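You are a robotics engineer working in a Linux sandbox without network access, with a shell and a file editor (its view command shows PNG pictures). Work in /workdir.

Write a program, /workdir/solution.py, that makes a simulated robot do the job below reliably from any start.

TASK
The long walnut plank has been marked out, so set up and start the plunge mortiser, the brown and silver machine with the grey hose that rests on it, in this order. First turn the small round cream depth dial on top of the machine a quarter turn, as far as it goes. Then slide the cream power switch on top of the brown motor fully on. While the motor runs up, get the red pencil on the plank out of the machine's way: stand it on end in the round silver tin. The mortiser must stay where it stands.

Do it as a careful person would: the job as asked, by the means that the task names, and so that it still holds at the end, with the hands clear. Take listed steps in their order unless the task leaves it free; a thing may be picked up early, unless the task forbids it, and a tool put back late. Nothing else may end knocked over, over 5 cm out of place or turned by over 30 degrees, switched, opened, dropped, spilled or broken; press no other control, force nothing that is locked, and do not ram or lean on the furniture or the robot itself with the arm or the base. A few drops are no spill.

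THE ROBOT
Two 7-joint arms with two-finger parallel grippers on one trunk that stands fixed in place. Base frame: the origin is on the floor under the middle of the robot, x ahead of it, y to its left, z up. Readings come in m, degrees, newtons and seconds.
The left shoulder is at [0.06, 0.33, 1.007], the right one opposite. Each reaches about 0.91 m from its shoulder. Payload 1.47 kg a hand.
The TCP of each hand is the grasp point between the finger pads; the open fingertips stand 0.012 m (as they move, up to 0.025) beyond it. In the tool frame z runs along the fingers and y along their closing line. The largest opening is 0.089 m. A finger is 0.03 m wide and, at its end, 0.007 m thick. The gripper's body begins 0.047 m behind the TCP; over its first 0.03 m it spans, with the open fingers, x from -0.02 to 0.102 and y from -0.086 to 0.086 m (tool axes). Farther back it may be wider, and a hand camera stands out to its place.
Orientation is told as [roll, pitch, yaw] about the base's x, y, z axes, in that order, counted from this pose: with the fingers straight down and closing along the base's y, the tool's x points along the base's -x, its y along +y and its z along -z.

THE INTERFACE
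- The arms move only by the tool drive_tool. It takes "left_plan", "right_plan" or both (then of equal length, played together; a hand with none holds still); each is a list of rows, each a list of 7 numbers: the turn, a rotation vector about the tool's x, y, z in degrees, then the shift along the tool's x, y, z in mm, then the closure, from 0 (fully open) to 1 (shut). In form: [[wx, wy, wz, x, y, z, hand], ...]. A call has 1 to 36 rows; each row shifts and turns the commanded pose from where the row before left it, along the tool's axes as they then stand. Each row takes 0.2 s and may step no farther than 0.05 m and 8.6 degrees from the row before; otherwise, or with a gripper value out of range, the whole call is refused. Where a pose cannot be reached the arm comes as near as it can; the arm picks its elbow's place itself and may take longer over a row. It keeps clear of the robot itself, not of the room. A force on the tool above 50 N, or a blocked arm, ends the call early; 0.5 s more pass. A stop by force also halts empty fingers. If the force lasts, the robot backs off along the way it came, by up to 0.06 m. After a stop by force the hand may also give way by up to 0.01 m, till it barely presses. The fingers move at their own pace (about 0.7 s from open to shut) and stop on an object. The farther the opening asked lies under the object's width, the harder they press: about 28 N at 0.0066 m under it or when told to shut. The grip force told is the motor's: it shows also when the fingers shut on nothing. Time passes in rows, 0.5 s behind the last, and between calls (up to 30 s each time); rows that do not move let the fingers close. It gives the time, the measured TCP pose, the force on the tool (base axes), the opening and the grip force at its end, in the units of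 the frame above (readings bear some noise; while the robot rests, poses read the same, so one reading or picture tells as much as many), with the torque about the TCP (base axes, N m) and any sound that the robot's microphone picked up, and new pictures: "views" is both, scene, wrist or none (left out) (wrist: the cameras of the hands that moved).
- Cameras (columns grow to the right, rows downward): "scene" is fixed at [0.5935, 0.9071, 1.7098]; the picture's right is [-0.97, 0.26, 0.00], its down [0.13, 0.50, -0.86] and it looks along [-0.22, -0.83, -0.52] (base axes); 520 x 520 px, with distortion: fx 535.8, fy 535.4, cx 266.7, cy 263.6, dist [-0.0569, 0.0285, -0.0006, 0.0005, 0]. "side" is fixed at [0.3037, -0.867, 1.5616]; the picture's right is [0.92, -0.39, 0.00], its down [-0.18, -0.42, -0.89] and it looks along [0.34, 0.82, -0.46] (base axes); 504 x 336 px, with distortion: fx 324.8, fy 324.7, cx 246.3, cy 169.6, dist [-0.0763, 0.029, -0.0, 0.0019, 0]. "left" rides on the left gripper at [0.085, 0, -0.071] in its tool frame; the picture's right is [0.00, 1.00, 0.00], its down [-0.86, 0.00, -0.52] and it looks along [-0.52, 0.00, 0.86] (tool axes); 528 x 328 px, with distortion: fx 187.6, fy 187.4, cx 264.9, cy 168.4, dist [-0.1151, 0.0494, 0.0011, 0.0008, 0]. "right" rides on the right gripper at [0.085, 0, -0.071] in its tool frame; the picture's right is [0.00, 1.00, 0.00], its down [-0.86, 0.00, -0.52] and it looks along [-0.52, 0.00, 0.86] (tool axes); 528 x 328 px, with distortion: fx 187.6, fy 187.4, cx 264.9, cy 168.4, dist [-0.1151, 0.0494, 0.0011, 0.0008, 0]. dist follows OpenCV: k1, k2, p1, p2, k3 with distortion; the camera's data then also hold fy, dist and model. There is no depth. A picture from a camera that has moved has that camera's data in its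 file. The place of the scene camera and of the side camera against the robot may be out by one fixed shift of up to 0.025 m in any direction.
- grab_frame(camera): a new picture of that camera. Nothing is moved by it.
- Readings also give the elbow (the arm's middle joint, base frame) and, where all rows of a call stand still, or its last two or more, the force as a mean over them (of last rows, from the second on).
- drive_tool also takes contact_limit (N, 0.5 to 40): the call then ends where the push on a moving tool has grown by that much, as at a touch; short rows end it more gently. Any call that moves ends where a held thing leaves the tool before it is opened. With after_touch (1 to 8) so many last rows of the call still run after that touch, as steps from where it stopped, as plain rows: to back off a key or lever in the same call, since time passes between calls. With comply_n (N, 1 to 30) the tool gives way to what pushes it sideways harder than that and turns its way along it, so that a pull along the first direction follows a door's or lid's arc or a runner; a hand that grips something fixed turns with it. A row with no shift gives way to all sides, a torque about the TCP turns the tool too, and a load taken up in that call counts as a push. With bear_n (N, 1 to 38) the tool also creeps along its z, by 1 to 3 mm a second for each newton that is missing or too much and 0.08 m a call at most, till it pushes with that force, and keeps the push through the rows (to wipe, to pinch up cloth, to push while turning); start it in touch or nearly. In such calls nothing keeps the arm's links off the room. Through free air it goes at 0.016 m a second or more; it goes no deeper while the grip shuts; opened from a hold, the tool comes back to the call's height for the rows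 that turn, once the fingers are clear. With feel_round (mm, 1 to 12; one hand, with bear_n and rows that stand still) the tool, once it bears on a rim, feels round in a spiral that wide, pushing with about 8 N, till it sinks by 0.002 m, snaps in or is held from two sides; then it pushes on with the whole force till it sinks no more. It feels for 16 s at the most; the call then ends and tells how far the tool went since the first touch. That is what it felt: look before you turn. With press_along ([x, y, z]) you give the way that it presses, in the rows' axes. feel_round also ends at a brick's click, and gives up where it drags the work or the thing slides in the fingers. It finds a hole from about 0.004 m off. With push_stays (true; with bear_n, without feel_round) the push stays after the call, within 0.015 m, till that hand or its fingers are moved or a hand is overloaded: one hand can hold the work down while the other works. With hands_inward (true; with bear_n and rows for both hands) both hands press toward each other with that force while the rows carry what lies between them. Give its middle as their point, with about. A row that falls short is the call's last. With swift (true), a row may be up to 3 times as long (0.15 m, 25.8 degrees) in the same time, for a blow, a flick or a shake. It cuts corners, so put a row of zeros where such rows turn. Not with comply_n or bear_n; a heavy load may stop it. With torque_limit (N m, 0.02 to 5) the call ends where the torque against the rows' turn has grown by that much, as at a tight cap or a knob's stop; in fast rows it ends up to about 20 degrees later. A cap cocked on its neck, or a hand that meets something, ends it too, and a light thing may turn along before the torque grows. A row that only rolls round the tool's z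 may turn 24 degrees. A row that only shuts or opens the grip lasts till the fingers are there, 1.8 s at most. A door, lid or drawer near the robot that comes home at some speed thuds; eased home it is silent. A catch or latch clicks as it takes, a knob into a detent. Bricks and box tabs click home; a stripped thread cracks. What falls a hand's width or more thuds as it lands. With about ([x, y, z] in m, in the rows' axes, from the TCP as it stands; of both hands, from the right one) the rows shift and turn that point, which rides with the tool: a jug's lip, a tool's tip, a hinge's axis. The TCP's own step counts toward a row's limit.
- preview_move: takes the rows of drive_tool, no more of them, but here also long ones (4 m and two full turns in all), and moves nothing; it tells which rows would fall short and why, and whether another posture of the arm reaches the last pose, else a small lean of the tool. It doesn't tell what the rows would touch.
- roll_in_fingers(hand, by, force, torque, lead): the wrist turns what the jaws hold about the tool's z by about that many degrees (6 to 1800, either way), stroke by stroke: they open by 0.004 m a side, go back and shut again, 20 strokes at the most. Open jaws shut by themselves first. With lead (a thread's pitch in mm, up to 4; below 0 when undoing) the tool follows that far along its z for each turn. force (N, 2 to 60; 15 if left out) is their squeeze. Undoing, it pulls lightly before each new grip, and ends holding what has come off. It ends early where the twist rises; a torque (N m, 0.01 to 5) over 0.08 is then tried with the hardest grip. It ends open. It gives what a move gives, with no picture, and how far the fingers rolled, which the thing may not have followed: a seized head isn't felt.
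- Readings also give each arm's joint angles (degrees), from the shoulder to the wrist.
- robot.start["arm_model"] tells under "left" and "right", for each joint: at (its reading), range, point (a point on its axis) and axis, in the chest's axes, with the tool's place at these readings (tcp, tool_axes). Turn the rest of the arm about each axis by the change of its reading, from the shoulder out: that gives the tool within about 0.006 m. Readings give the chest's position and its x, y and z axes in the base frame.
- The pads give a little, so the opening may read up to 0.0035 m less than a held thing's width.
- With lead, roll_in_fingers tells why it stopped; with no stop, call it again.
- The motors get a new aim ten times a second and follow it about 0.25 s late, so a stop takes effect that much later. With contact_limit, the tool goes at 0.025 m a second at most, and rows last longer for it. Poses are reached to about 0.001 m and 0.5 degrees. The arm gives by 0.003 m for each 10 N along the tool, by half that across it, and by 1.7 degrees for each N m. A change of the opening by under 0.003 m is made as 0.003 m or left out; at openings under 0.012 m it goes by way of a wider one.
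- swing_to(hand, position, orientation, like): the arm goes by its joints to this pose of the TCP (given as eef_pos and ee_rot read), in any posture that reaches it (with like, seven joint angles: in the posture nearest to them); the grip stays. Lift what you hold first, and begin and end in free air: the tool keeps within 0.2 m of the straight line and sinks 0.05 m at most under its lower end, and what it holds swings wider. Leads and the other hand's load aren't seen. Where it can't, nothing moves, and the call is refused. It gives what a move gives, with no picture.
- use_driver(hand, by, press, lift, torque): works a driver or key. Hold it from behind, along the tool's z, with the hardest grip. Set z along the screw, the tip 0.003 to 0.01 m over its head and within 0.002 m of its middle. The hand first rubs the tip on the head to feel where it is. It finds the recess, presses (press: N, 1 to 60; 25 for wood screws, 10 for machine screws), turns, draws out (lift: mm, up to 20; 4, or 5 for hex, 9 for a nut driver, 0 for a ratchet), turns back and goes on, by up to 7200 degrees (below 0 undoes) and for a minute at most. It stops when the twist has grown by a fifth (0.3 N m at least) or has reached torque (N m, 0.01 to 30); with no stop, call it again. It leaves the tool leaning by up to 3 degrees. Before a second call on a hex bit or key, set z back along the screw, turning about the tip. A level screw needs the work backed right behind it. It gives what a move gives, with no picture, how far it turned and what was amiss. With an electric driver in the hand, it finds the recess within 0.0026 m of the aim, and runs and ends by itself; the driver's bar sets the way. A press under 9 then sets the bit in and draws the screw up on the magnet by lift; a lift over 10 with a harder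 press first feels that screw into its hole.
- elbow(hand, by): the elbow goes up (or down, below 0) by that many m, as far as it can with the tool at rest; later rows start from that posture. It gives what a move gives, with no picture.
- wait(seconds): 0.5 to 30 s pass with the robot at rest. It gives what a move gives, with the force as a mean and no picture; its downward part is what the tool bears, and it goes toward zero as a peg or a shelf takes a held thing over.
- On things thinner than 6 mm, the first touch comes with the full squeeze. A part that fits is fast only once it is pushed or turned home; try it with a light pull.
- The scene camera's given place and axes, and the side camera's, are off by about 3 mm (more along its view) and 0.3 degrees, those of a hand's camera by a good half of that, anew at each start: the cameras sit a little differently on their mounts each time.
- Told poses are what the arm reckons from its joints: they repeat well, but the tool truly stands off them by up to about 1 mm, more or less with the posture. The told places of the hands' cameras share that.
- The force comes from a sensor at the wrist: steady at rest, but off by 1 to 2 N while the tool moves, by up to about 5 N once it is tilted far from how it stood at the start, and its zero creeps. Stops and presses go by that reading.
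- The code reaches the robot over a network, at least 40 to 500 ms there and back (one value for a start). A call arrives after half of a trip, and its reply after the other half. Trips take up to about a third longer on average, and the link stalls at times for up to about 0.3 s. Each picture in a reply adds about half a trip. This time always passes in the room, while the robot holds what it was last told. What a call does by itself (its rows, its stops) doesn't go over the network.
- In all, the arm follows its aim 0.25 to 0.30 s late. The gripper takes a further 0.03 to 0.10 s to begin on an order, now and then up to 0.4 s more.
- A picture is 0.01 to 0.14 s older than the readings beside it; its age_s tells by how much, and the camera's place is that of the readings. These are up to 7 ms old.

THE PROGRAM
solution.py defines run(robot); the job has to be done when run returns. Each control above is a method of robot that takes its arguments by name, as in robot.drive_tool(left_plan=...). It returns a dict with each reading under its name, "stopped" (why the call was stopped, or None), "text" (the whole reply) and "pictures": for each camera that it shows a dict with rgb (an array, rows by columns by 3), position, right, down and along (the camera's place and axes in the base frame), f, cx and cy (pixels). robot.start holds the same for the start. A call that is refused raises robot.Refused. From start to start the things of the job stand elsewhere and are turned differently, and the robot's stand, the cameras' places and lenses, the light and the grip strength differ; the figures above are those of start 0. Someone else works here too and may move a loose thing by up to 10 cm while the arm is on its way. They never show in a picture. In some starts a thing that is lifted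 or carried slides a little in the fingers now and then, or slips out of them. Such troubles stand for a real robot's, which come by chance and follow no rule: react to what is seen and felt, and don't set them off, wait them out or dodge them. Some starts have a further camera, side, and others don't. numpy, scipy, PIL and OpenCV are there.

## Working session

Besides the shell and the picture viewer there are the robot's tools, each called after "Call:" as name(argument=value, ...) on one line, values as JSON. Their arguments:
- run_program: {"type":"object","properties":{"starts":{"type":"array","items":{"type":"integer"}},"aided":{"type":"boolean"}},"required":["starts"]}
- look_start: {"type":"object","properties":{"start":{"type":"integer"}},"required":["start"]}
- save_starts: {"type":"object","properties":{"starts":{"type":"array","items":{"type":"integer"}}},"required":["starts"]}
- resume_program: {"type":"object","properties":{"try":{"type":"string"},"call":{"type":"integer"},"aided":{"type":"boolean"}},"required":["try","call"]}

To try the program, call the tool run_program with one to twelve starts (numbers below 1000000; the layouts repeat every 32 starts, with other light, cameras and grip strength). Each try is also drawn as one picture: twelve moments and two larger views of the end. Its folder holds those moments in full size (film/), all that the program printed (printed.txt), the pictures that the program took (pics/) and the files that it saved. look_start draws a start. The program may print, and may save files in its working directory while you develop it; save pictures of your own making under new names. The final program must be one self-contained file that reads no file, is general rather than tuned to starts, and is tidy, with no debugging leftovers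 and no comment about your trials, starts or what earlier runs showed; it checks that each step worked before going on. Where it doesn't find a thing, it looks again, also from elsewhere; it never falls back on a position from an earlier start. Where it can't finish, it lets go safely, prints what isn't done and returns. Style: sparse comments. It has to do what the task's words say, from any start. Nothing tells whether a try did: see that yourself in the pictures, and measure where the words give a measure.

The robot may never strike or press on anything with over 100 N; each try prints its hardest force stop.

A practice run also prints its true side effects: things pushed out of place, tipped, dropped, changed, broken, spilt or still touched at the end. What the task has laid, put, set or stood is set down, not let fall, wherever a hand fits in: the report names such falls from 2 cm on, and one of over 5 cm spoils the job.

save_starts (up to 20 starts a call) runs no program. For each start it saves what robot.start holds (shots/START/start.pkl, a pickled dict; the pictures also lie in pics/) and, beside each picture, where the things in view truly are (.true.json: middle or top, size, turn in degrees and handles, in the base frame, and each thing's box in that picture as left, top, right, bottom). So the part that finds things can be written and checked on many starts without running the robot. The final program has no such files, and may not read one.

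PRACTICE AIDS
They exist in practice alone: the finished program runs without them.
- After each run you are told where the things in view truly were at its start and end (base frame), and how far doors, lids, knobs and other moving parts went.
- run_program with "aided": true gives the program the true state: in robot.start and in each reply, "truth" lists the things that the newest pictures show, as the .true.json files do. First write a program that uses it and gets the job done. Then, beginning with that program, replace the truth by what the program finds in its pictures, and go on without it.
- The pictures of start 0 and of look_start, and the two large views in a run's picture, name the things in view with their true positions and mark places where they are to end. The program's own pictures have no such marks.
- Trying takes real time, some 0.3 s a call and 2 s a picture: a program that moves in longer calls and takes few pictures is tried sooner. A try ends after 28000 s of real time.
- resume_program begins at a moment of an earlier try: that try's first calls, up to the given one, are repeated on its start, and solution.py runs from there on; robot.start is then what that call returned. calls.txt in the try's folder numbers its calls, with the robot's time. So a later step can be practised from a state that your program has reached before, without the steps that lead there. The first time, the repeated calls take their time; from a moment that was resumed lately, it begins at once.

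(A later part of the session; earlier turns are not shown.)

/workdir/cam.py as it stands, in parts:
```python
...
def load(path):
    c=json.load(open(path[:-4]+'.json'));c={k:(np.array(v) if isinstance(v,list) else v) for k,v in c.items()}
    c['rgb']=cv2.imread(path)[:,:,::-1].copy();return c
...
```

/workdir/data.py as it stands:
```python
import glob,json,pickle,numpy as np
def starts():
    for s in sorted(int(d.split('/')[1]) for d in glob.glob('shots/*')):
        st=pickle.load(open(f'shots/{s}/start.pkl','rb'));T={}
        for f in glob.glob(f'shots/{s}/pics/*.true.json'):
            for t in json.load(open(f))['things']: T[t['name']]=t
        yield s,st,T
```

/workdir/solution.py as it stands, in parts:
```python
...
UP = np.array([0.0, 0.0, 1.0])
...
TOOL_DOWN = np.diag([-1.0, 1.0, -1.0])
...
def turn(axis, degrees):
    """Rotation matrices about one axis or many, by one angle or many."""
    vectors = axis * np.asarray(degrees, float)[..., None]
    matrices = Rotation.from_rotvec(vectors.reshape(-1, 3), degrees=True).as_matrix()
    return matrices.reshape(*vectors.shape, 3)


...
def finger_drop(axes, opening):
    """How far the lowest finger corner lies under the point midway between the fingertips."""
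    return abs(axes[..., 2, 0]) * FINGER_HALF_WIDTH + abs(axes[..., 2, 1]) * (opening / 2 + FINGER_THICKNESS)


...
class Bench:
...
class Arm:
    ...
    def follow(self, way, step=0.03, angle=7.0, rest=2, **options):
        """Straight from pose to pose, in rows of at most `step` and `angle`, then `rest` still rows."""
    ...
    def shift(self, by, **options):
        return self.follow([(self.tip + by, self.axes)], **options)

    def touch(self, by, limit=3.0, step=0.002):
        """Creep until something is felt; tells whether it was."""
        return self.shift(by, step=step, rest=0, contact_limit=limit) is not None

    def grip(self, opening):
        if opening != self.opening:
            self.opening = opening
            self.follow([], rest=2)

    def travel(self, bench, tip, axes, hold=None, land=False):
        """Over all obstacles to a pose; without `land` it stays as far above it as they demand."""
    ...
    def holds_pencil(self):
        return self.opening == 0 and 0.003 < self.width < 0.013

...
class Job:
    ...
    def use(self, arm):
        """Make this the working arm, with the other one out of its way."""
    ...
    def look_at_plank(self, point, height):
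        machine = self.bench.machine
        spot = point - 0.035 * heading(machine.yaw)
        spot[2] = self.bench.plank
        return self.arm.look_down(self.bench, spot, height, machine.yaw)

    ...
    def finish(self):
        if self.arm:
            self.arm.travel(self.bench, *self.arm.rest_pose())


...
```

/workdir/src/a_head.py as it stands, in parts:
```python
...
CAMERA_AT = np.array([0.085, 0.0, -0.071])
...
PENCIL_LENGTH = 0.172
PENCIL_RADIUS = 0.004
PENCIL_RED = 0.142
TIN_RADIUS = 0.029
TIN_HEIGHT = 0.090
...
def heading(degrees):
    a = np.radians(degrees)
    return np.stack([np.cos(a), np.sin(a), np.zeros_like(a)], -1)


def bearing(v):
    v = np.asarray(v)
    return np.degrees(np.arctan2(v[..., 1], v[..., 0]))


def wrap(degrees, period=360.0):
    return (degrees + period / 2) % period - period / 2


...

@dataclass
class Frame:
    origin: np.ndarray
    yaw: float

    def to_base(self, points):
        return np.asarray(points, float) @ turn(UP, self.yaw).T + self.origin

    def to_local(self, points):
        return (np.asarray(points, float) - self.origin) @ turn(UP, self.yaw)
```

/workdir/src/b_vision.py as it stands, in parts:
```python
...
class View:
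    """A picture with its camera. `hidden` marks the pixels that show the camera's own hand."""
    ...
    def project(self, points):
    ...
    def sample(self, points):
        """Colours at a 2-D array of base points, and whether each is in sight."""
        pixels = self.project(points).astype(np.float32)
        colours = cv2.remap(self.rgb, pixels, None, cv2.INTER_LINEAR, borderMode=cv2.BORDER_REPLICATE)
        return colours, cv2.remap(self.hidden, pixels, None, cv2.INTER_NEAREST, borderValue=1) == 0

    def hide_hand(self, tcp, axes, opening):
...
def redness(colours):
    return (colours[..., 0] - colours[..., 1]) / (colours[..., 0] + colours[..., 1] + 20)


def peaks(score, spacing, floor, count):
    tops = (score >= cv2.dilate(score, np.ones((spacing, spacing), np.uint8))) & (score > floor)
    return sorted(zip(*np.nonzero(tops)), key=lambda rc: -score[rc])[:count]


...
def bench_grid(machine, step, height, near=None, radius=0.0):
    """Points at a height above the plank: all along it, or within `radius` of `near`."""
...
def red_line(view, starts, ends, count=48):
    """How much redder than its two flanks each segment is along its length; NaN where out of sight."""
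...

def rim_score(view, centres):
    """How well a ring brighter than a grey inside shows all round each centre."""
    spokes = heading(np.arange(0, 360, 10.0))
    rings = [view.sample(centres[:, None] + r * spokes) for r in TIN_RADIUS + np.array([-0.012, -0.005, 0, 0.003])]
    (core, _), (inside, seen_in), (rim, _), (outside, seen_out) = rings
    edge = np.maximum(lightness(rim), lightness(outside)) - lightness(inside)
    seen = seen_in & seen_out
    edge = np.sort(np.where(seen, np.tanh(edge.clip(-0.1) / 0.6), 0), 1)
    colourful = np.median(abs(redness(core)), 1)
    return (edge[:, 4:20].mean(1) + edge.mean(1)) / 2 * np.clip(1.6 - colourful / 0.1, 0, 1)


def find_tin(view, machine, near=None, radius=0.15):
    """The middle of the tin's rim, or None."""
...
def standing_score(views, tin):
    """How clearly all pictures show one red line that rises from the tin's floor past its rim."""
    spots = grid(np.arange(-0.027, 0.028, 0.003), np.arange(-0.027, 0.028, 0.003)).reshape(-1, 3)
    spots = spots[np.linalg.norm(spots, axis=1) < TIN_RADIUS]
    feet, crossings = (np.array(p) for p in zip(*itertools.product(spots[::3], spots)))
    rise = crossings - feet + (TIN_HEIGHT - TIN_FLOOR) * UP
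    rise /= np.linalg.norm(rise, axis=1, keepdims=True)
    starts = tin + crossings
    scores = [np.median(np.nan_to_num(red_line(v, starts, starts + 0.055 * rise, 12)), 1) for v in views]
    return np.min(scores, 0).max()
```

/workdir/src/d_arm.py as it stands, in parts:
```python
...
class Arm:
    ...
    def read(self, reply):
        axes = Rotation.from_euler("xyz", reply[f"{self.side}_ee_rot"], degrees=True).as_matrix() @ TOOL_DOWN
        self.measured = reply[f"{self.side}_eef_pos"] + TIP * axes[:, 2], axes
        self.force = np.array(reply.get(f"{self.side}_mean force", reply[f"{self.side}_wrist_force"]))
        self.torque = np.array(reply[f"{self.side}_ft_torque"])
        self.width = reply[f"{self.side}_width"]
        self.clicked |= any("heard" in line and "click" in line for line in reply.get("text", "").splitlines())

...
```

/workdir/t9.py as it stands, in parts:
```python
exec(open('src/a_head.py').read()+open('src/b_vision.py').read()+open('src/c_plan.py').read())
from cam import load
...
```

View /workdir/v/m.png

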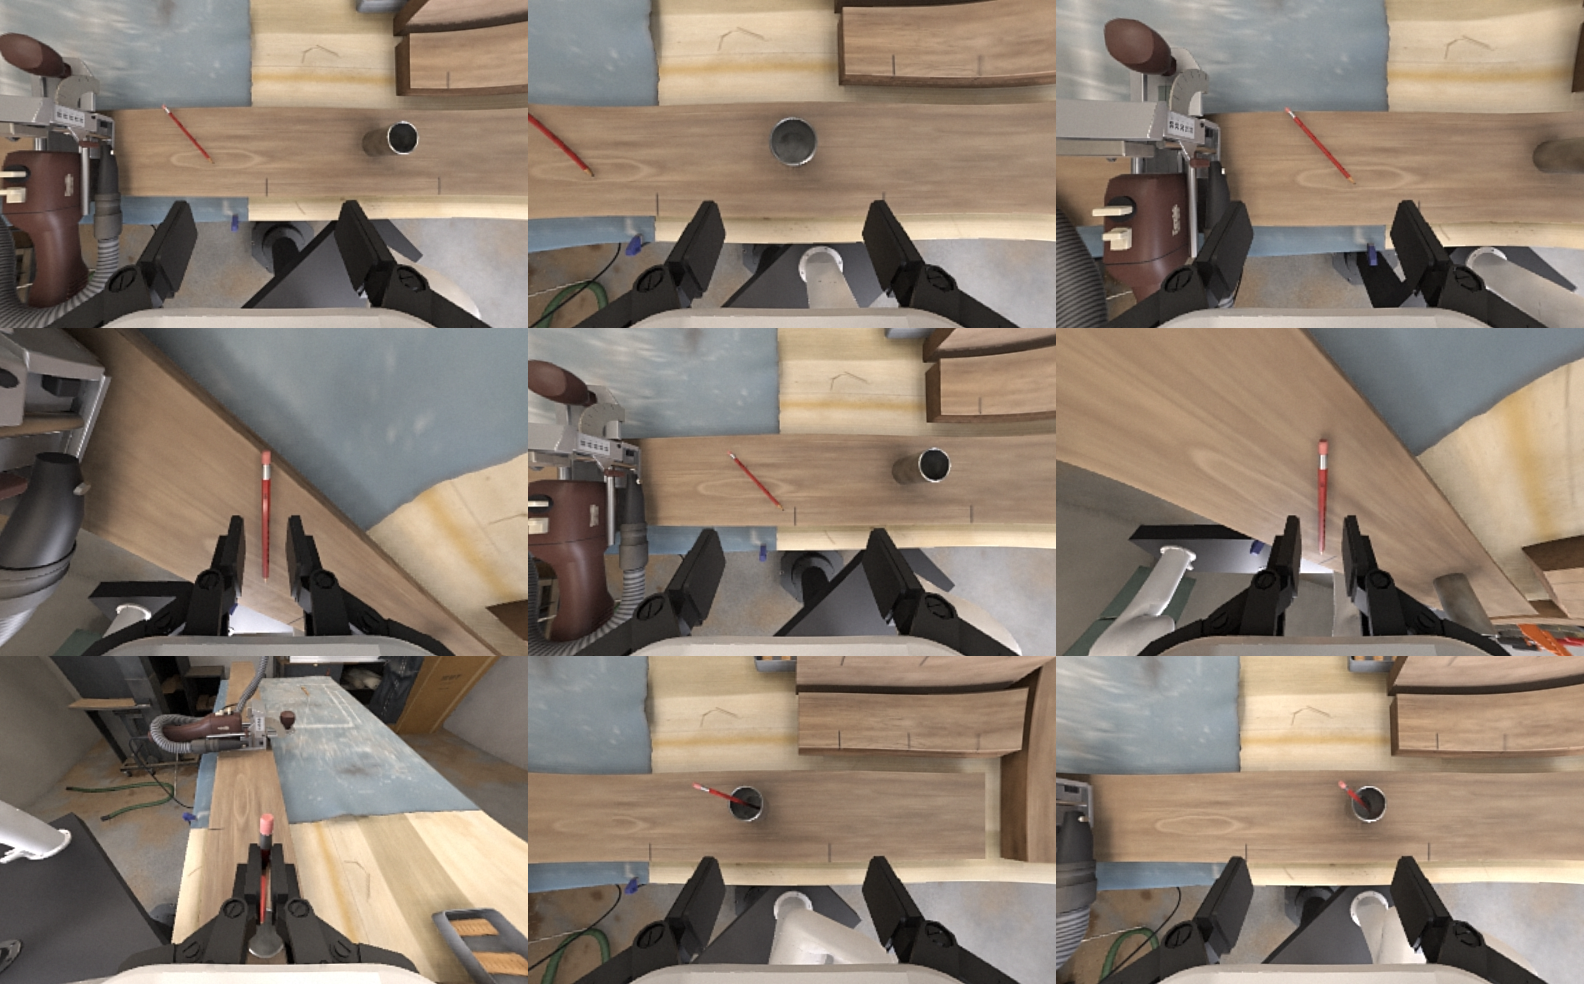

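```bash
cd /workdir && python - <<'EOF'
s=open('src/b_vision.py').read()
a=s.index('@dataclass\nclass Pencil:');b=s.index('def rim_score')
new='''@dataclass
class Pencil:
    middle: np.ndarray
    along: np.ndarray


def stripe(view, starts, ends, count=48):
    """How much redder and lighter than its two flanks each segment is along its length; NaN out of sight."""
    points = starts[:, None] + np.linspace(0, 1, count)[:, None] * (ends - starts)[:, None]
    sight = points - view.position
    across = np.cross(sight, (ends - starts)[:, None])
    reach = 0.007 + 1.5 * np.linalg.norm(sight, axis=-1, keepdims=True) / view.focal[0]
    across *= reach / (np.linalg.norm(across, axis=-1, keepdims=True) + 1e-9)
    (middle, seen), (left, _), (right, _) = (view.sample(points + side * across) for side in (0, 1, -1))
    return [np.where(seen, tone(middle) - np.maximum(tone(left), tone(right)), np.nan) for tone in (redness, lightness)]


def find_pencil(view, machine, near=None, radius=0.22):
    """The pencil lying on the plank, or None."""
    step = 0.002
    points = bench_grid(machine, step, PENCIL_RADIUS, near, radius)
    colours, seen = view.sample(points)
    red = cv2.GaussianBlur(redness(colours), None, 0.6)
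    ridge = cv2.morphologyEx(red, cv2.MORPH_TOPHAT, cv2.getStructuringElement(cv2.MORPH_ELLIPSE, (11, 11)))
    ridge = np.clip(ridge - 0.03, 0, 0.15) * seen
    half = int(0.07 / step)
    responses = []
    for angle in range(0, 180, 4):
        kernel = np.zeros((2 * half + 1,) * 2, np.float32)
        dx, dy = (heading(angle)[:2] * half).round().astype(int)
        cv2.line(kernel, (half - dx, half - dy), (half + dx, half + dy), 1.0)
        responses.append(cv2.filter2D(ridge, -1, kernel / kernel.sum(), borderType=cv2.BORDER_CONSTANT))
    responses = np.array(responses)
    fits = ranked(fit_pencil(view, points[r, c], machine.yaw + 4 * responses[:, r, c].argmax())
                  for r, c in peaks(responses.max(0), 21, 0.03, 8))
    return fits[0][1] if fits and fits[0][0] > 0.1 else None


def fit_pencil(view, middle, yaw):
    """The score and place of the pencil that fits best near a level line."""
    offsets = np.arange(-0.005, 0.0051, 0.0005)
    for _ in range(2):
        along, across = heading(yaw), heading(yaw + 90)
        a, b = (m.ravel()[:, None] for m in np.meshgrid(offsets, offsets))
        starts, ends = middle - 0.06 * along + a * across, middle + 0.06 * along + b * across
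        fit = np.nan_to_num(stripe(view, starts, ends)[0]).clip(0).mean(1)
        weight = np.clip(fit - 0.75 * fit.max(), 1e-9, None)
        start, end = (np.average(p, 0, weight) for p in (starts, ends))
        middle, yaw = (start + end) / 2, bearing(end - start)
    return fit_length(view, middle, heading(yaw))


def fit_length(view, middle, along):
    """Slide the pencil's pattern along a line, either way round. The paint may glint instead of showing red."""
    stations = np.arange(-200, 201) * 0.001
    red, light = (tone[0] for tone in stripe(view, (middle - 0.2 * along)[None], (middle + 0.2 * along)[None], 401))
    pixels = view.project(middle + stations[:, None] * along)
    weight = np.isfinite(red) * np.linalg.norm(np.gradient(pixels, axis=0), axis=1).clip(0, 3)
    red, light = np.nan_to_num(red), np.nan_to_num(light)
    strength = max(np.percentile(red[abs(stations) < 0.07], 75), 0.05)
    red = np.clip(red / strength / 0.4 - 0.5, 0, 1)
    shows = np.maximum(red, np.clip(light / 0.15 - 0.5, 0, 1))
    fits = []
    for way in (1, -1):
        place = way * (stations - stations[100:-100, None])
        ferrule = (place > FERRULE[0]) & (place < FERRULE[1])
        painted = (place > -PENCIL_LENGTH / 2) & (place < PAINT_END) & ~ferrule
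        match = (painted * (2 * shows - 1) + ferrule * (shows - 2 * red)) @ weight
        best = np.flatnonzero(match >= match.max() - 1e-6)
        best = best[len(best) // 2]
        cover = (shows + red)[painted[best]].mean() / 2
        beyond = red[abs(place[best]) > PENCIL_LENGTH / 2 + 0.005].mean()
        fits.append((match[best], strength * cover ** 2 * (1 - beyond) ** 2, middle + stations[100 + best] * along))
    _, score, middle = ranked(fits)[0]
    return score, Pencil(middle, along)


'''
s=s[:a]+new+s[b:]
s=s.replace("np.nan_to_num(red_line(v, starts, starts + 0.055 * rise, 12))","np.nan_to_num(stripe(v, starts, starts + 0.055 * rise, 12)[0])")
open('src/b_vision.py','w').write(s)
h=open('src/a_head.py').read()
h=h.replace("PENCIL_RED = 0.142\n","FERRULE = (-0.076, -0.062)\nPAINT_END = 0.074\n")
open('src/a_head.py','w').write(h)
EOF
cat > t10.py <<'EOF'
exec(open('src/a_head.py').read()+open('src/b_vision.py').read()+open('src/c_plan.py').read())
from cam import load
from data import starts
import glob,sys
TT={s:T for s,st,T in starts()}
def view(f,w=.0888):
    c=load(f);v=View(c)
    y=c['right'];z=-0.517*c['down']+.856*c['along'];x=np.cross(y,z);A=np.array([x,y,z]).T
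    v.hide_hand(c['position']-A@CAMERA_AT,A,w);return v
_r=ranked
def ranked(f):
    r=_r(f);global SC;SC=[round(float(x[0]),2) for x in r[:2]];return r
for d in sorted(glob.glob('runs/013_*')+glob.glob('runs/010_*')):
    s=int(d.split('start')[1]);T=TT[s]
    m=Frame(np.r_[T['depth stop dial']['centre'][:2],1.076],bearing(T['mortiser power switch']['axis']))
    for f in sorted(glob.glob(d+'/pics/*_right.png')+glob.glob(d+'/pics/*_left.png')):
        n=int(f.split('/')[-1][:3])
        if n<65: continue
        pc=np.array(T['pencil']['centre']);py=T['pencil']['yaw']
        if s==17 and n>80: pc=np.array([.558,-.2535,.953]);py=178
        z=load(f)['position'][2]
        if z>1.2:
            v=view(f);p=find_pencil(v,m);sc=SC;t=find_tin(v,m);st=SC
        else:
            v=view(f,.028);sc,p=fit_pencil(v,pc,py);t=None;st=''
        e=None if p is None else (np.round(1000*Frame(pc,py).to_local(p.middle)[:2],1).tolist(),round(float(wrap(bearing(p.along)-py,180)),1))
        print(s,n,round(z,2),'pencil',np.round(sc,2),e,'tin',st,None if t is None else np.round(1000*(t[:2]-T['brush pot']['top'][:2])),'off',np.linalg.norm(v.position[:2]-T['brush pot']['top'][:2]).round(2))
EOF
python t10.py
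```

```text
0 69 1.25 pencil [0.23] ([3.4, 2.5], -0.3) tin [0.34, 0.3] None off 0.6
0 73 1.35 pencil [0.3] ([-1.5, 3.0], -0.2) tin [0.95, 0.28] [ 2. -0.] off 0.21
0 76 1.27 pencil [0.32] ([-7.0, 3.4], -0.2) tin [0.74, 0.2] [2. 1.] off 0.03
0 78 1.35 pencil [0.3] ([-1.5, 3.4], -0.1) tin [0.96, 0.28] [ 2. -0.] off 0.2
0 81 1.28 pencil [0.33 0.03] ([-1.5, 3.2], -0.1) tin [0.98, 0.33] [ 2. -2.] off 0.25
0 85 1.07 pencil 0.24 ([-1.0, -0.9], -1.0) tin  None off 0.4
0 92 1.31 pencil [0.2] ([275.9, 4.5], 58.0) tin [0.46, 0.41] [124. -15.] off 0.03
0 100 1.35 pencil [0.2 0.2] ([238.7, -28.3], 70.7) tin [0.84, 0.22] [2. 2.] off 0.09
0 102 1.35 pencil [0.23 0.05] ([281.6, -53.1], 33.8) tin [0.85, 0.32] [2. 0.] off 0.09
10 67 1.35 pencil [0.28] ([-3.1, 0.2], -0.2) tin [0.96, 0.28] [ 2. -1.] off 0.26
10 69 1.27 pencil [0.05 0.04] None tin [0.59, 0.23] [ 1. -2.] off 0.03
10 72 1.35 pencil [0.28] ([-2.2, 0.3], -0.3) tin [0.96, 0.27] [ 1. -0.] off 0.26
10 74 1.27 pencil [0.18] ([6.0, 1.6], -1.2) tin [0.93, 0.25] [ 1. -0.] off 0.18
10 77 1.35 pencil [0.27 0.02] ([-3.2, -0.3], -0.2) tin [0.68, 0.49] [ 3. -0.] off 0.43
10 79 1.26 pencil [0.18] ([-1.0, 1.7], -1.3) tin [0.94, 0.27] [ 1. -0.] off 0.18
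10 82 1.35 pencil [0.26] ([1.0, 1.6], -0.6) tin [0.75, 0.35] [ 2. -2.] off 0.1
10 84 1.27 pencil [0.17] ([6.0, 1.7], -1.1) tin [0.95, 0.24] [ 1. -0.] off 0.18
10 87 1.35 pencil [] None tin [0.35, 0.3] None off 0.63
12 68 1.25 pencil [0.4] ([15.4, 1.4], 0.8) tin [0.51, 0.33] [3. 1.] off 0.3
12 72 1.35 pencil [0.28 0.01] ([-0.8, 2.0], 0.3) tin [0.91, 0.3] [-0.  1.] off 0.15
12 75 1.27 pencil [0.23 0.01] ([-0.5, 2.8], 1.2) tin [0.34, 0.25] None off 0.04
12 77 1.35 pencil [0.2  0.02] ([0.5, 2.9], 0.5) tin [0.53, 0.44] [0. 0.] off 0.1
12 79 1.27 pencil [0.26 0.01] ([-1.5, 2.8], 1.5) tin [0.37, 0.27] None off 0.04
12 82 1.35 pencil [0.16] ([-31.2, 1.2], -0.1) tin [0.99, 0.21] [1. 1.] off 0.35
12 85 1.27 pencil [0.24] ([-1.4, 2.4], 1.6) tin [0.36, 0.25] None off 0.03
12 89 1.35 pencil [] None tin [0.36, 0.32] None off 0.48
17 66 1.36 pencil [0.28 0.02] ([-3.2, -1.0], 0.0) tin [0.97, 0.37] [ 1. -1.] off 0.25
17 69 1.27 pencil [0.24] ([-4.2, -3.0], 0.1) tin [0.72, 0.36] [ 1. -0.] off 0.03
17 71 1.35 pencil [0.28 0.01] ([-3.2, -1.2], 0.1) tin [0.97, 0.39] [ 1. -1.] off 0.25
17 74 1.27 pencil [0.31 0.01] ([-2.8, -0.1], -0.1) tin [0.33, 0.31] None off 0.42
17 77 1.1 pencil 0.25 ([-0.0, 1.2], -0.7) tin  None off 0.52
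17 87 1.35 pencil [0.27 0.01] ([-2.9, -0.3], 0.3) tin [0.97, 0.38] [ 1. -1.] off 0.25
17 89 1.27 pencil [0.3  0.01] ([-2.9, -0.1], 0.3) tin [0.48, 0.37] [ 1. -2.] off 0.33
17 93 1.08 pencil 0.19 ([-13.0, 0.7], 0.2) tin  None off 0.44
17 96 1.35 pencil [0.28 0.01] ([-3.3, -0.6], 0.3) tin [0.97, 0.38] [ 1. -1.] off 0.25
17 99 1.27 pencil [0.3  0.01] ([-1.9, -0.2], 0.2) tin [0.43, 0.34] [ 0. -2.] off 0.33
17 102 1.08 pencil 0.19 ([1.0, 0.4], 0.2) tin  None off 0.44
17 106 1.35 pencil [0.28 0.01] ([-3.3, -0.2], 0.3) tin [0.97, 0.41] [ 1. -2.] off 0.25
17 108 1.27 pencil [0.3  0.01] ([-2.9, 0.1], 0.3) tin [0.46, 0.38] [ 0. -2.] off 0.33
17 112 1.08 pencil 0.18 ([1.0, 0.6], -0.0) tin  None off 0.44
17 115 1.35 pencil [0.28 0.01] ([-3.3, -0.2], 0.3) tin [0.97, 0.39] [ 1. -2.] off 0.25
17 117 1.27 pencil [0.3  0.01] ([-2.9, -0.1], 0.3) tin [0.44, 0.35] [ 0. -2.] off 0.33
17 121 1.08 pencil 0.19 ([1.0, 0.4], 0.1) tin  None off 0.44
17 124 1.35 pencil [0.28 0.01] ([-2.3, -0.3], 0.3) tin [0.97, 0.38] [ 1. -1.] off 0.25
17 127 1.27 pencil [0.3  0.01] ([-2.9, -0.0], 0.3) tin [0.48, 0.35] [ 1. -2.] off 0.33
17 130 1.08 pencil 0.2 ([-0.0, 0.8], 0.5) tin  None off 0.44
17 138 1.32 pencil [0.19] ([145.2, 191.1], 38.5) tin [0.41, 0.39] None off 0.04
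17 145 1.35 pencil [0.22] ([139.9, 218.8], 25.8) tin [0.85, 0.38] [1. 0.] off 0.09
17 148 1.35 pencil [0.07] None tin [0.83, 0.43] [ 1. -1.] off 0.09
22 66 1.35 pencil [0.23] ([-1.9, 2.3], -0.0) tin [0.54, 0.28] [1. 1.] off 0.04
22 68 1.28 pencil [0.25 0.01] ([-5.4, 1.9], -0.3) tin [0.7, 0.32] [1. 1.] off 0.03
22 71 1.35 pencil [0.23] ([-0.9, 2.2], -0.0) tin [0.56, 0.32] [1. 1.] off 0.04
22 73 1.27 pencil [0.28] ([-1.5, 1.6], 0.1) tin [0.92, 0.35] [1. 1.] off 0.18
22 77 1.06 pencil 0.3 ([-4.0, 0.9], -0.3) tin  None off 0.21
22 85 1.32 pencil [0.12] ([82.3, -78.9], 71.9) tin [0.39, 0.37] None off 0.06
22 93 1.35 pencil [0.18 0.18] ([17.6, -112.3], -45.8) tin [0.71, 0.29] [2. 2.] off 0.08
22 95 1.35 pencil [0.04 0.04] None tin [0.71, 0.3] [1. 1.] off 0.09
23 67 1.35 pencil [0.3  0.01] ([-1.8, -5.4], -0.2) tin [0.77, 0.35] [3. 4.] off 0.12
23 70 1.27 pencil [0.2 0.2] ([-7.6, -4.0], -0.4) tin [0.52, 0.36] [3. 1.] off 0.03
23 72 1.35 pencil [0.3  0.01] ([-0.8, -5.5], -0.2) tin [0.81, 0.31] [3. 4.] off 0.12
23 75 1.27 pencil [0.17] ([-2.5, -1.8], -1.3) tin [0.94, 0.34] [2. 1.] off 0.17
23 77 1.35 pencil [0.21] ([5.4, -3.4], -0.9) tin [0.54, 0.34] [2. 2.] off 0.09
23 79 1.27 pencil [0.15] ([-3.6, -2.1], -1.2) tin [0.91, 0.34] [2. 2.] off 0.17
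23 82 1.35 pencil [0.34] ([2.5, -7.0], 0.6) tin [0.96, 0.19] [3. 5.] off 0.33
23 84 1.26 pencil [0.16] ([-1.6, -1.9], -1.2) tin [0.92, 0.36] [2. 1.] off 0.17
23 88 1.35 pencil [0.27] ([-0.6, -7.9], -0.1) tin [0.38, 0.35] None off 0.49
23 91 1.27 pencil [0.17] ([-0.5, -3.0], -1.2) tin [0.96, 0.34] [0. 5.] off 0.17
4 67 1.36 pencil [0.3] ([-2.5, 5.2], -0.5) tin [0.96, 0.33] [ 4. -4.] off 0.22
4 70 1.27 pencil [0.28 0.  ] ([-7.6, 5.3], -0.6) tin [0.67, 0.17] [3. 1.] off 0.03
4 72 1.35 pencil [0.3] ([-2.5, 5.3], -0.4) tin [0.97, 0.31] [ 4. -4.] off 0.22
4 75 1.27 pencil [0.33 0.01] ([-1.6, 3.2], -0.5) tin [0.35, 0.34] None off 0.4
4 79 1.04 pencil 0.31 ([-1.0, -1.1], -0.3) tin  None off 0.22
4 89 1.35 pencil [0.34] ([-4.5, 14.0], -10.6) tin [0.97, 0.3] [ 4. -4.] off 0.22
4 91 1.27 pencil [0.35] ([-0.0, 11.1], -10.4) tin [0.37, 0.33] None off 0.4
4 95 1.05 pencil 0.08 ([-6.9, 4.2], -3.6) tin  None off 0.23
4 102 1.32 pencil [0.04 0.04] None tin [0.39, 0.37] None off 0.04
4 109 1.35 pencil [0.19 0.  ] ([324.2, -100.6], 25.4) tin [0.83, 0.26] [4. 2.] off 0.09
4 112 1.35 pencil [0.07 0.07] None tin [0.78, 0.33] [ 3. -1.] off 0.09
```

```bash
cd /workdir && sed -n '/plan_transfer/,$p' runs/013_start4/printed.txt | cut -c1-200 | grep -v scores | head -48; python tp.py | cut -c1-120
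```

```text
132 plan_transfer -> (right,G<12.91 [0.7863, -0.077, 0.9597] R H<[-0.1105, 0.0006, 0.0828] [-0.8192, -0.0, 0.5736]> (0.052,35,180)>)
  #58 135 drive r 2 p[0.702, -0.0247, 1.1647] q[22, 32, 15, 52, -26, 71, 36] F[-0.42, 0.0, 1.18] Tz-0.01 w0.0276  
  #59 140 drive r 24 p[0.7814, -0.0909, 1.0268] q[3, 50, 16, 45, 18, 67, 104] F[-0.39, -0.37, -1.06] Tz-0.02 w0.0276  
   hover 0.34 [-5.  -1.8 -0. ] 0.2 True
  #61 143 drive r 6 p[0.7811, -0.0912, 0.9905] q[1, 50, 20, 53, 17, 60, 102] F[-0.36, -0.31, -1.12] Tz-0.02 w0.0276  
  #62 145 drive r 10 p[0.7813, -0.0909, 0.9813] q[0, 50, 20, 54, 17, 59, 102] F[-0.8, -0.6, -0.2] Tz-0.01 w0.0276 stopped in row 7 (right hand): the force on the tool changed by as muc 
  #63 147 drive r 5 p[0.7814, -0.0911, 0.985] q[0, 49, 20, 54, 17, 59, 102] F[-1.5, -0.68, 4.09] Tz-0.04 w0.0  
   TRUTH pencil [[0.78, -0.019, 0.953], -86.0, 34]
  #64 148 drive r 2 p[0.7814, -0.0911, 0.985] q[0, 49, 20, 54, 17, 59, 102] F[-1.49, -0.69, 4.17] Tz-0.02 w0.0  
   TRUTH pencil [[0.78, -0.019, 0.953], -86.0, 35]
  #65 150 drive r 2 p[0.7812, -0.0911, 0.9852] q[0, 49, 20, 54, 17, 59, 102] F[-0.51, -0.59, -0.85] Tz-0.01 w0.02  
   TRUTH pencil [[0.777, -0.02, 0.953], -85.0, 90]
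150 pick -> False
  #66 156 drive r 25 p[0.6552, -0.2152, 1.2466] q[-6, 8, 22, 74, -12, 69, 16] F[-0.35, 0.01, 1.57] Tz0.0 w0.02  
  #67 158 drive r 2 p[0.6552, -0.2152, 1.2465] q[-6, 8, 22, 74, -12, 69, 16] F[-0.42, 0.16, 1.59] Tz-0.01 w0.0888  
158 find_pencil -> P<[0.7814, -0.0216, 0.9552] [-0.077, 0.997, 0.0] True>
  #69 162 drive r 15 p[0.7099, -0.0223, 1.1637] q[19, 36, 22, 46, -31, 74, 36] F[-0.31, 0.13, 1.61] Tz0.01 w0.0888  
162 find_pencil -> P<[0.7799, -0.0251, 0.9552] [-0.0807, 0.9967, 0.0] True>
162 plan_transfer -> (right,G<8.182 [0.7841, -0.0769, 0.9584] R H<[-0.1191, 0.0002, 0.0697] [-0.8746, -0.0, 0.4848]> (0.052,29,180)>)
  #71 165 drive r 2 p[0.7098, -0.0223, 1.1637] q[19, 36, 22, 46, -31, 74, 36] F[-0.41, 0.07, 1.54] Tz0.0 w0.0276  
  #72 171 drive r 26 p[0.7783, -0.0883, 1.0261] q[3, 50, 22, 44, 6, 67, 121] F[-0.53, -0.28, -0.71] Tz-0.04 w0.0276  
   hover 0.27 [-4.4  1.7 -0. ] -0.6 False
  #74 173 drive r 6 p[0.7792, -0.088, 0.9903] q[2, 50, 22, 51, 6, 62, 120] F[-0.38, -0.41, -0.85] Tz-0.02 w0.0276  
  #75 176 drive r 10 p[0.779, -0.0878, 0.98] q[2, 50, 22, 52, 7, 60, 119] F[-0.9, -0.2, 0.0] Tz-0.04 w0.0276 stopped in row 8 (right hand): the force on the tool changed by as muc 
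  #76 178 drive r 4 p[0.7788, -0.0878, 0.9801] q[2, 50, 22, 53, 7, 60, 119] F[-0.28, -0.13, 1.09] Tz-0.01 w0.0068  
   TRUTH pencil [[0.806, -0.023, 0.954], -111.0, 85]
  #77 179 drive r 2 p[0.7788, -0.0879, 0.98] q[2, 50, 22, 53, 7, 60, 119] F[-0.19, -0.04, 1.88] Tz-0.02 w0.0068  
   TRUTH depth stop dial [[0.68, 0.185, 1.067], 90.0]
   TRUTH pencil [[0.805, -0.023, 0.954], -111.0, 85]
  #78 180 drive r 5 p[0.7797, -0.0878, 0.9943] q[3, 51, 22, 49, 6, 63, 120] F[-0.3, -0.33, -0.86] Tz-0.02 w0.0068  
   TRUTH pencil [[0.806, -0.023, 0.968], -111.0, 85]
   INHAND centre [-48.  -2.  32.] model [-44.   0.  28.]
180 pick -> True
  #79 187 drive r 26 p[0.7655, -0.4053, 1.2157] q[-5, 14, 4, 86, -51, 34, 59] F[-0.61, -0.43, 3.96] Tz0.07 w0.0064  
   TRUTH pencil [[0.792, -0.419, 1.146], 160.0, 91]
   INHAND centre [-47.  -2.  35.] model [-44.   0.  28.]
   INHAND centre [-47.  -2.  35.] model [-44.   0.  28.]
  #81 192 drive r 18 p[0.7644, -0.4052, 1.1256] q[-2, 15, -1, 96, -65, 26, 76] F[-0.7, -0.4, 3.8] Tz0.1 w0.0064  
   TRUTH pencil [[0.791, -0.419, 1.056], 158.0, 91]
   INHAND centre [-46.  -2.  35.] model [-44.   0.  28.]
  #82 195 drive r 20 p[0.765, -0.405, 1.1091] q[-2, 16, -2, 96, -68, 25, 80] F[-0.7, -0.5, 4.6] Tz0.1 w0.0064 stopped in row 11 (right hand): the force on the tool changed by as mu 
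   TRUTH pencil [[0.791, -0.419, 1.04], 156.0, 91]
   INHAND centre [-46.  -1.  35.] model [-44.   0.  28.]
  #83 196 drive r 2 p[0.765, -0.405, 1.1091] q[-2, 16, -2, 96, -68, 25, 80] F[-0.7, -0.49, 3.98] Tz0.1 w0.024  
   TRUTH pencil [[0.769, -0.41, 1.03], 154.0, 94]
   INHAND centre [-66.   2.  19.] model [-44.   0.  28.]
  #84 199 drive r 9 p[0.7123, -0.3747, 1.1425] q[0, 4, 0, 106, -66, 29, 79] F[-0.52, -0.5, 3.59] Tz0.07 w0.024  
199 insert -> True
0 [ 0.04 -0.35] [ 0.04 -0.6 ] 1.3 r [0.052, 22.0, 180.0] side 4 ins 0.8 az -32 tilt 62 lean 6 bend [array([ 4., 38.]), a
1 [ 0.01 -0.26] [-0.01 -0.61] 0.6 r [0.052, 29.0, 180.0] side -0 ins 0.5 az 19 tilt 55 lean 6 bend [array([  6., -22.]),
2 [ 0.05 -0.38] [ 0.1  -0.63] 0.1 r [0.052, 22.0, 180.0] side 0 ins 0.8 az 30 tilt 62 lean 6 bend [array([  3., -35.]), 
3 [ 0.03 -0.31] [ 0.   -0.55] 0.5 r [0.052, 22.0, 180.0] side -0 ins 0.8 az -31 tilt 62 lean 6 bend [array([ 3., 37.]), 
4 [ 0.09 -0.21] [ 0.1 -0.6] 11.4 r [0.052, 29.0, 180.0] side -8 ins 0.3 az -23 tilt 61 lean 0 bend [array([ 2., 27.]), a
5 [ 0.01 -0.18] [ 0.12 -0.31] 2.6 r [0.052, 22.0, 180.0] side 0 ins 0.4 az -28 tilt 68 lean 0 bend [array([ 3., 33.]), a
6 [ 0.04 -0.23] [ 0.   -0.55] 0.2 r [0.052, 22.0, 180.0] side -0 ins 0.8 az 33 tilt 62 lean 6 bend [array([  4., -41.]),
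7 [ 0.07 -0.34] [ 0.07 -0.5 ] 2.7 r [0.052, 22.0, 180.0] side -0 ins 0.8 az 32 tilt 62 lean 6 bend [array([  3., -39.]),
8 [ 0.02 -0.3 ] [ 0.11 -0.48] 3.3 r [0.052, 22.0, 180.0] side 0 ins 0.6 az 27 tilt 62 lean 6 bend [array([  4., -32.]), 
9 [ 0.08 -0.19] [ 0.02 -0.58] 3.2 r [0.052, 22.0, 180.0] side 0 ins 0.8 az 30 tilt 62 lean 6 bend [array([  2., -37.]), 
10 [ 0.02 -0.51] [ 0.11 -0.64] 0.1 r [0.052, 22.0, 180.0] side -0 ins 1.5 az -54 tilt 68 lean 0 bend [array([16., 68.]),
11 [ 0.04 -0.44] [ 0.11 -0.29] 1.0 r [0.052, 22.0, 180.0] side 0 ins 0.5 az -23 tilt 62 lean 6 bend [array([ 7., 26.]), 
12 [ 0.02 -0.38] [ 0.1  -0.28] 5.4 l [0.052, 35.0, 180.0] side 0 ins 0.4 az -15 tilt 55 lean 0 bend [array([18., 16.]), 
13 [ 0.06 -0.36] [-0.01 -0.55] 0.1 r [0.052, 22.0, 180.0] side -0 ins 0.8 az -31 tilt 62 lean 6 bend [array([ 2., 39.]),
14 [ 0.06 -0.3 ] [ 0.1  -0.68] 0.7 r [0.052, 29.0, 180.0] side 0 ins 0.2 az 22 tilt 61 lean 0 bend [array([  6., -25.]),
15 [-0.04 -0.33] [ 0.08 -0.43] 0.1 r [0.052, 22.0, 180.0] side 0 ins 0.7 az 27 tilt 62 lean 6 bend [array([  2., -32.]),
16 [ 0.06 -0.36] [ 0.05 -0.54] 0.1 r [0.052, 22.0, 180.0] side -0 ins 1.9 az -59 tilt 68 lean 0 bend [array([23., 66.]),
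17 [ 0.08 -0.23] [ 0.06 -0.65] 2.8 r [0.052, 22.0, 180.0] side -0 ins 2.8 az -69 tilt 68 lean 0 bend [array([36., 52.]),
18 [ 0.07 -0.18] [ 0.03 -0.55] 2.6 r [0.052, 22.0, 180.0] side 0 ins 0.8 az 32 tilt 62 lean 6 bend [array([  3., -39.]),
19 [ 0.02 -0.38] [ 0.07 -0.5 ] 1.8 r [0.052, 22.0, 180.0] side 0 ins 0.8 az -31 tilt 62 lean 6 bend [array([ 2., 38.]), 
20 [ 0.05 -0.32] [ 0.08 -0.44] 2.9 r [0.052, 22.0, 180.0] side -0 ins 0.5 az 20 tilt 62 lean 6 bend [array([  3., -23.])
21 [ 0.05 -0.35] [ 0.06 -0.49] 1.1 r [0.052, 22.0, 180.0] side -0 ins 0.8 az 27 tilt 62 lean 6 bend [array([  1., -33.])
22 [ 0.03 -0.25] [ 0.03 -0.43] 0.1 r [0.052, 22.0, 180.0] side -0 ins 2.2 az 63 tilt 68 lean 0 bend [array([ 27., -63.])
23 [ 0.02 -0.15] [ 0.06 -0.29] 4.4 r [0.04, 8.0, 180.0] side 4 ins 2.3 az 44 tilt 70 lean 12 bend [array([  2., -55.]), 
24 [ 0.06 -0.44] [-0.   -0.67] 2.6 r [0.052, 22.0, 180.0] side 4 ins 0.8 az -32 tilt 62 lean 6 bend [array([ 3., 38.]), 
26 [ 0.08 -0.48] [ 0.02 -0.71] 1.0 r [0.052, 15.0, 180.0] side -0 ins 1.3 az -42 tilt 69 lean 6 bend [array([ 2., 53.]),
27 [ 0.09 -0.2 ] [ 0.  -0.6] 5.6 r [0.052, 35.0, 180.0] side -0 ins 0.3 az 23 tilt 55 lean 0 bend [array([  9., -25.]), 
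28 [ 0.01 -0.14] [ 0.01 -0.4 ] 4.0 l [0.052, 22.0, 180.0] side 4 ins 1.3 az -17 tilt 68 lean 0 bend [array([ 3., 19.]), 
29 [ 0.02 -0.41] [ 0.07 -0.31] 2.6 r [0.052, 29.0, 180.0] side 0 ins 1.8 az -51 tilt 61 lean 0 bend [array([23., 61.]), 
30 [ 0.05 -0.16] [ 0.05 -0.25] 4.7 r [0.052, 22.0, 180.0] side 4 ins 0.7 az 28 tilt 62 lean 6 bend [array([  4., -33.]),
31 [ 0.08 -0.32] [-0.02 -0.59] 0.5 r [0.052, 22.0, 180.0] side 0 ins 0.8 az -32 tilt 62 lean 6 bend [array([ 3., 41.]), 
```

```bash
cd /workdir && cat > e6.py <<'EOF'

def run(robot):
    log=open('log.txt','w')
    job=Job(robot);T={t['name']:t for t in robot.start['truth']}
    m=Frame(np.r_[T['depth stop dial']['centre'][:2],1.076],bearing(T['mortiser power switch']['axis']))
    job.bench=Bench(m,np.r_[T['brush pot']['top'][:2],1.039])
    arm=job.use(job.arms[1])
    last={}
    orig=arm.read
    def rd(r):
        orig(r)
        for t in r.get('truth') or []: last[t['name']]=t
    arm.read=rd;last.update(T)
    home=np.array(T['pencil']['centre']);hy=T['pencil']['yaw']
    job.look_at_plank(home,.31)
    if abs(wrap(hy-bearing(home-arm.shoulder)))<90: hy+=180
    print('home',home,hy,bearing(home-arm.shoulder),file=log)
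    def axes_for(yaw,tilt,side): return turn(heading(yaw),side)@turn(heading(yaw-90),tilt)@turn(UP,yaw+360)@TOOL_DOWN
    cases=[(t,s,w,e,p) for p in (0,.001) for t,s,w,e in ((29,0,0,0),(35,8,0,0),(35,-8,12,.002),(35,8,12,-.002),(35,0,24,.002),(35,0,-36,-.002),(22,0,36,.002),(42,0,24,0),(29,4,24,.003),(29,-4,24,.003),(15,12,0,0),(15,-8,0,.003))]
    for tilt,side,sw,err,pre in cases:
        p=last['pencil'];c=np.array(p['centre']);y=hy+wrap(p['yaw']-hy,180)
        yaw=y+sw;ax=axes_for(yaw,tilt,side)
        place=c-.052*heading(y)+err*heading(y+90)
        tip=place+(abs(ax[2,0])*.015-.004)*UP
        arm.grip(.034)
        try: arm.travel(job.bench,tip+.03*UP,ax)
        except Failed as e: print('fail',tilt,side,sw,e,file=log);continue
        arm.follow([(tip+.012*UP,ax)],step=.012)
        arm.touch(-.024*UP,2.5);z0=arm.tip[2]
        sink=finger_drop(ax,arm.opening)-finger_drop(ax,.008)
        arm.opening=0.
        arm.shift(-(sink+pre)*UP,step=.0005);arm.follow([],rest=2)
        f=arm.force;z1=arm.measured[0][2];w=arm.width;ok=arm.holds_pencil()
        arm.tip=arm.measured[0]
        arm.shift(.015*UP,step=.005)
        t,a=arm.measured;q=last['pencil']
        print((tilt,side,sw,err,pre),'OK' if ok and arm.holds_pencil() else 'MISS','touch',round(1000*(z0-tip[2]),1),'dz',round(1000*(z1-z0),1),'F',f,'w',w,arm.width,'inhand',(1000*a.T@(np.array(q['centre'])-t)).round(1),'model',(1000*ax.T@(place+.052*heading(yaw)-tip)).round(1),'dyaw',round(wrap(q['yaw']-yaw,180)),file=log,flush=True)
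        if arm.holds_pencil():
            ax2=axes_for(hy,tilt,0);tip2=home-.052*heading(hy)+(abs(ax2[2,0])*.015-.004)*UP
            arm.follow([(tip2+.012*UP,ax2)]);arm.touch(-.02*UP,2.5)
        arm.grip(.03);arm.shift(.025*UP)
    job.finish()
EOF
cat src/*.py e6.py > solution.py; python - <<'EOF'
from data import starts
import numpy as np
for s,st,T in starts():
    if s>31: break
    c=np.array(T['pencil']['centre']);d=c[:2]-[.06,-.33]
    print(s,round(np.linalg.norm(d),2),round((T['pencil']['yaw']-np.degrees(np.arctan2(d[1],d[0]))+90)%180-90),np.linalg.norm(c[:2]-T['brush pot']['top'][:2]).round(2),'truth' in st,end=' | ')
EOF
```

```text
0 0.68 -84 0.25 False | 1 0.68 77 0.35 False | 2 0.64 74 0.25 False | 3 0.75 51 0.24 False | 4 0.77 82 0.4 False | 5 0.78 16 0.17 False | 6 0.72 -47 0.32 False | 7 0.66 15 0.16 False | 8 0.68 -8 0.2 False | 9 0.75 -9 0.4 False | 10 0.39 -12 0.16 False | 11 0.71 30 0.16 False | 12 0.6 -1 0.13 False | 13 0.69 -64 0.21 False | 14 0.76 50 0.38 False | 15 0.59 71 0.16 False | 16 0.42 16 0.18 False | 17 0.6 -14 0.42 False | 18 0.77 -17 0.37 False | 19 0.61 19 0.13 False | 20 0.76 12 0.13 False | 21 0.69 -29 0.14 False | 22 0.4 -34 0.17 False | 23 0.71 -36 0.15 False | 24 0.68 90 0.24 False | 26 0.7 68 0.24 False | 27 0.84 42 0.41 False | 28 0.71 -22 0.26 False | 29 0.37 6 0.11 False | 30 0.76 -48 0.09 False | 31 0.68 39 0.28 False | 
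```

Call:
run_program(starts=[2], aided=true)

```text
start 2: the program ran to its end; ended at 290 s after 159 calls; force stops 0; side effects: none; picture: runs/014_start2/film.png
truly, at the start (base frame, m): depth stop dial middle [0.63, 0.185, 1.067], turned to 0.0 degrees (shut 0.0, open 90.0); mortiser power switch middle [0.584, 0.185, 1.065], slid to 0.0 (shut 0.0, open 0.014); pencil middle [0.684, -0.199, 0.953], turned -94.0 degrees; brush pot top [0.729, -0.449, 0.953], turned 177.0 degrees; steel machine stand middle [-0.352, 1.579, 0.925], turned 0.0 degrees; mortiser grip middle [0.539, 0.185, 1.012], slid to -0.0 (shut 0.0, open 0.044)
truly, at the end (base frame, m): depth stop dial middle [0.63, 0.185, 1.067], turned to 0.0 degrees (shut 0.0, open 90.0); mortiser power switch middle [0.584, 0.185, 1.065], slid to 0.0 (shut 0.0, open 0.014); pencil middle [0.683, -0.2, 0.953], turned -95.0 degrees; brush pot top [0.729, -0.449, 0.953], turned 177.0 degrees; steel machine stand middle [-0.352, 1.579, 0.925], turned 0.0 degrees; dust hose middle [0.749, 0.461, 1.495]; mortiser grip middle [0.539, 0.185, 1.012], slid to -0.0 (shut 0.0, open 0.044); mortiser cord middle [0.502, 0.416, 0.902]
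truly, parts that move: depth stop dial turns from 0 (shut) to 90 (open) degrees: 0 at the start, 0 to 0 on the way, 0 at the end; mortiser power switch slides from 0 (shut) to 14 (open) mm: 0 at the start, 0 to 0 on the way, 0 at the end; mortiser grip slides from 0 (shut) to 44 (open) mm: -0 at the start, -0 to -0 on the way, -0 at the end; fence lock lever turns from 0 (shut) to 70 (open) degrees: 0 at the start, 0 to 0 on the way, 0 at the end; small clamp jaw slides from -30 (shut) to 90 (open) mm: -0 at the start, -0 to -0 on the way, -0 at the end; mortiser fence turns from 0 (shut) to 45 (open) degrees: -0 at the start, -0 to -0 on the way, -0 at the end; box lid turns from 0 (shut) to 150 (open) degrees: -0 at the start, -0 to -0 on the way, -0 at the end
```

```bash
cd /workdir && ls runs/014_start2; cat runs/014_start2/log.txt
```

```text
calls.txt
film
film.png
log.txt
pics
printed.txt
solution.py
home [ 0.684 -0.199  0.953] -94.0 11.845622006088952
(29, 0, 0, 0, 0) MISS touch -12.0 dz 17.4 F [-0.3   0.56  0.9 ] w 0.0 0.0 inhand [-36.7   1.7  44.7] model [-43.9   0.   28.1] dyaw -1
fail 35 8 0 the right arm did not get where it was sent
(35, -8, 12, 0.002, 0) MISS touch -12.0 dz 17.9 F [-0.13  0.13  7.02] w 0.0 0.0 inhand [-33.1  -7.   45.4] model [-40.    0.6  33.5] dyaw -8
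fail 35 8 12 the right arm did not get where it was sent
(35, 0, 24, 0.002, 0) OK touch -0.8 dz 0.5 F [-0.1   0.34  1.1 ] w 0.0077 0.0077 inhand [-40.4   0.2  32.5] model [-40.    0.   33.6] dyaw 1
(35, 0, -36, -0.002, 0) MISS touch 7.9 dz 0.0 F [-0.43  0.77  0.43] w 0.0 0.0 inhand [-29.4  27.   36.8] model [-40.   -0.   33.6] dyaw 34
fail 22 0 36 the right arm did not get where it was sent
(42, 0, 24, 0, 0) OK touch -0.5 dz 0.3 F [-0.77  0.41  0.93] w 0.0077 0.0077 inhand [-34.3  -1.1  38.1] model [-34.6  -0.   39.3] dyaw -1
fail 29 4 24 the right arm did not get where it was sent
fail 29 -4 24 the right arm did not get where it was sent
fail 15 12 0 the right arm did not get where it was sent
(15, -8, 0, 0.003, 0) OK touch -12.0 dz 11.5 F [-0.17  0.79  5.15] w 0.0077 0.0077 inhand [-51.2  -0.7  12.7] model [-50.3  -0.   13.3] dyaw -1
(29, 0, 0, 0, 0.001) OK touch 0.9 dz -0.4 F [-0.56  1.11  2.08] w 0.0077 0.0077 inhand [-45.5  -0.1  27.6] model [-43.9   0.   28.1] dyaw 0
(35, 8, 0, 0, 0.001) OK touch 2.3 dz -0.5 F [-1.24  0.26  4.94] w 0.0077 0.0077 inhand [-38.2   1.1  34.6] model [-40.   -0.6  33.5] dyaw 1
fail 35 -8 12 the right arm did not get where it was sent
(35, 8, 12, -0.002, 0.001) OK touch 2.3 dz -0.1 F [-1.58 -0.17  4.85] w 0.0077 0.0077 inhand [-38.8 -10.2  33.6] model [-40.   -0.6  33.5] dyaw -9
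fail 35 0 24 the right arm did not get where it was sent
(35, 0, -36, -0.002, 0.001) MISS touch -12.0 dz 17.7 F [-0.61  0.19  0.4 ] w 0.0 0.0 inhand [-31.1  25.2  43.2] model [-40.   -0.   33.6] dyaw 34
fail 22 0 36 the right arm did not get where it was sent
(42, 0, 24, 0, 0.001) OK touch -0.6 dz 0.4 F [-1.01  0.04  3.28] w 0.0077 0.0077 inhand [-35.2  -0.7  39.1] model [-34.6   0.   39.3] dyaw -1
(29, 4, 24, 0.003, 0.001) OK touch 0.7 dz 0.5 F [-1.06 -0.16  3.39] w 0.008 0.008 inhand [-42.7  -6.5  28.1] model [-43.9  -0.2  28. ] dyaw -6
fail 29 -4 24 the right arm did not get where it was sent
(15, 12, 0, 0, 0.001) MISS touch 4.0 dz 1.7 F [-1.19 -0.12  6.6 ] w 0.0 0.0 inhand [-45.6  -0.5  28.6] model [-50.3   0.   13.3] dyaw -1
(15, -8, 0, 0.003, 0.001) OK touch -12.0 dz 10.6 F [-0.37  0.16  3.78] w 0.0077 0.0077 inhand [-51.6  -0.2   9.1] model [-50.3  -0.   13.3] dyaw 0
```

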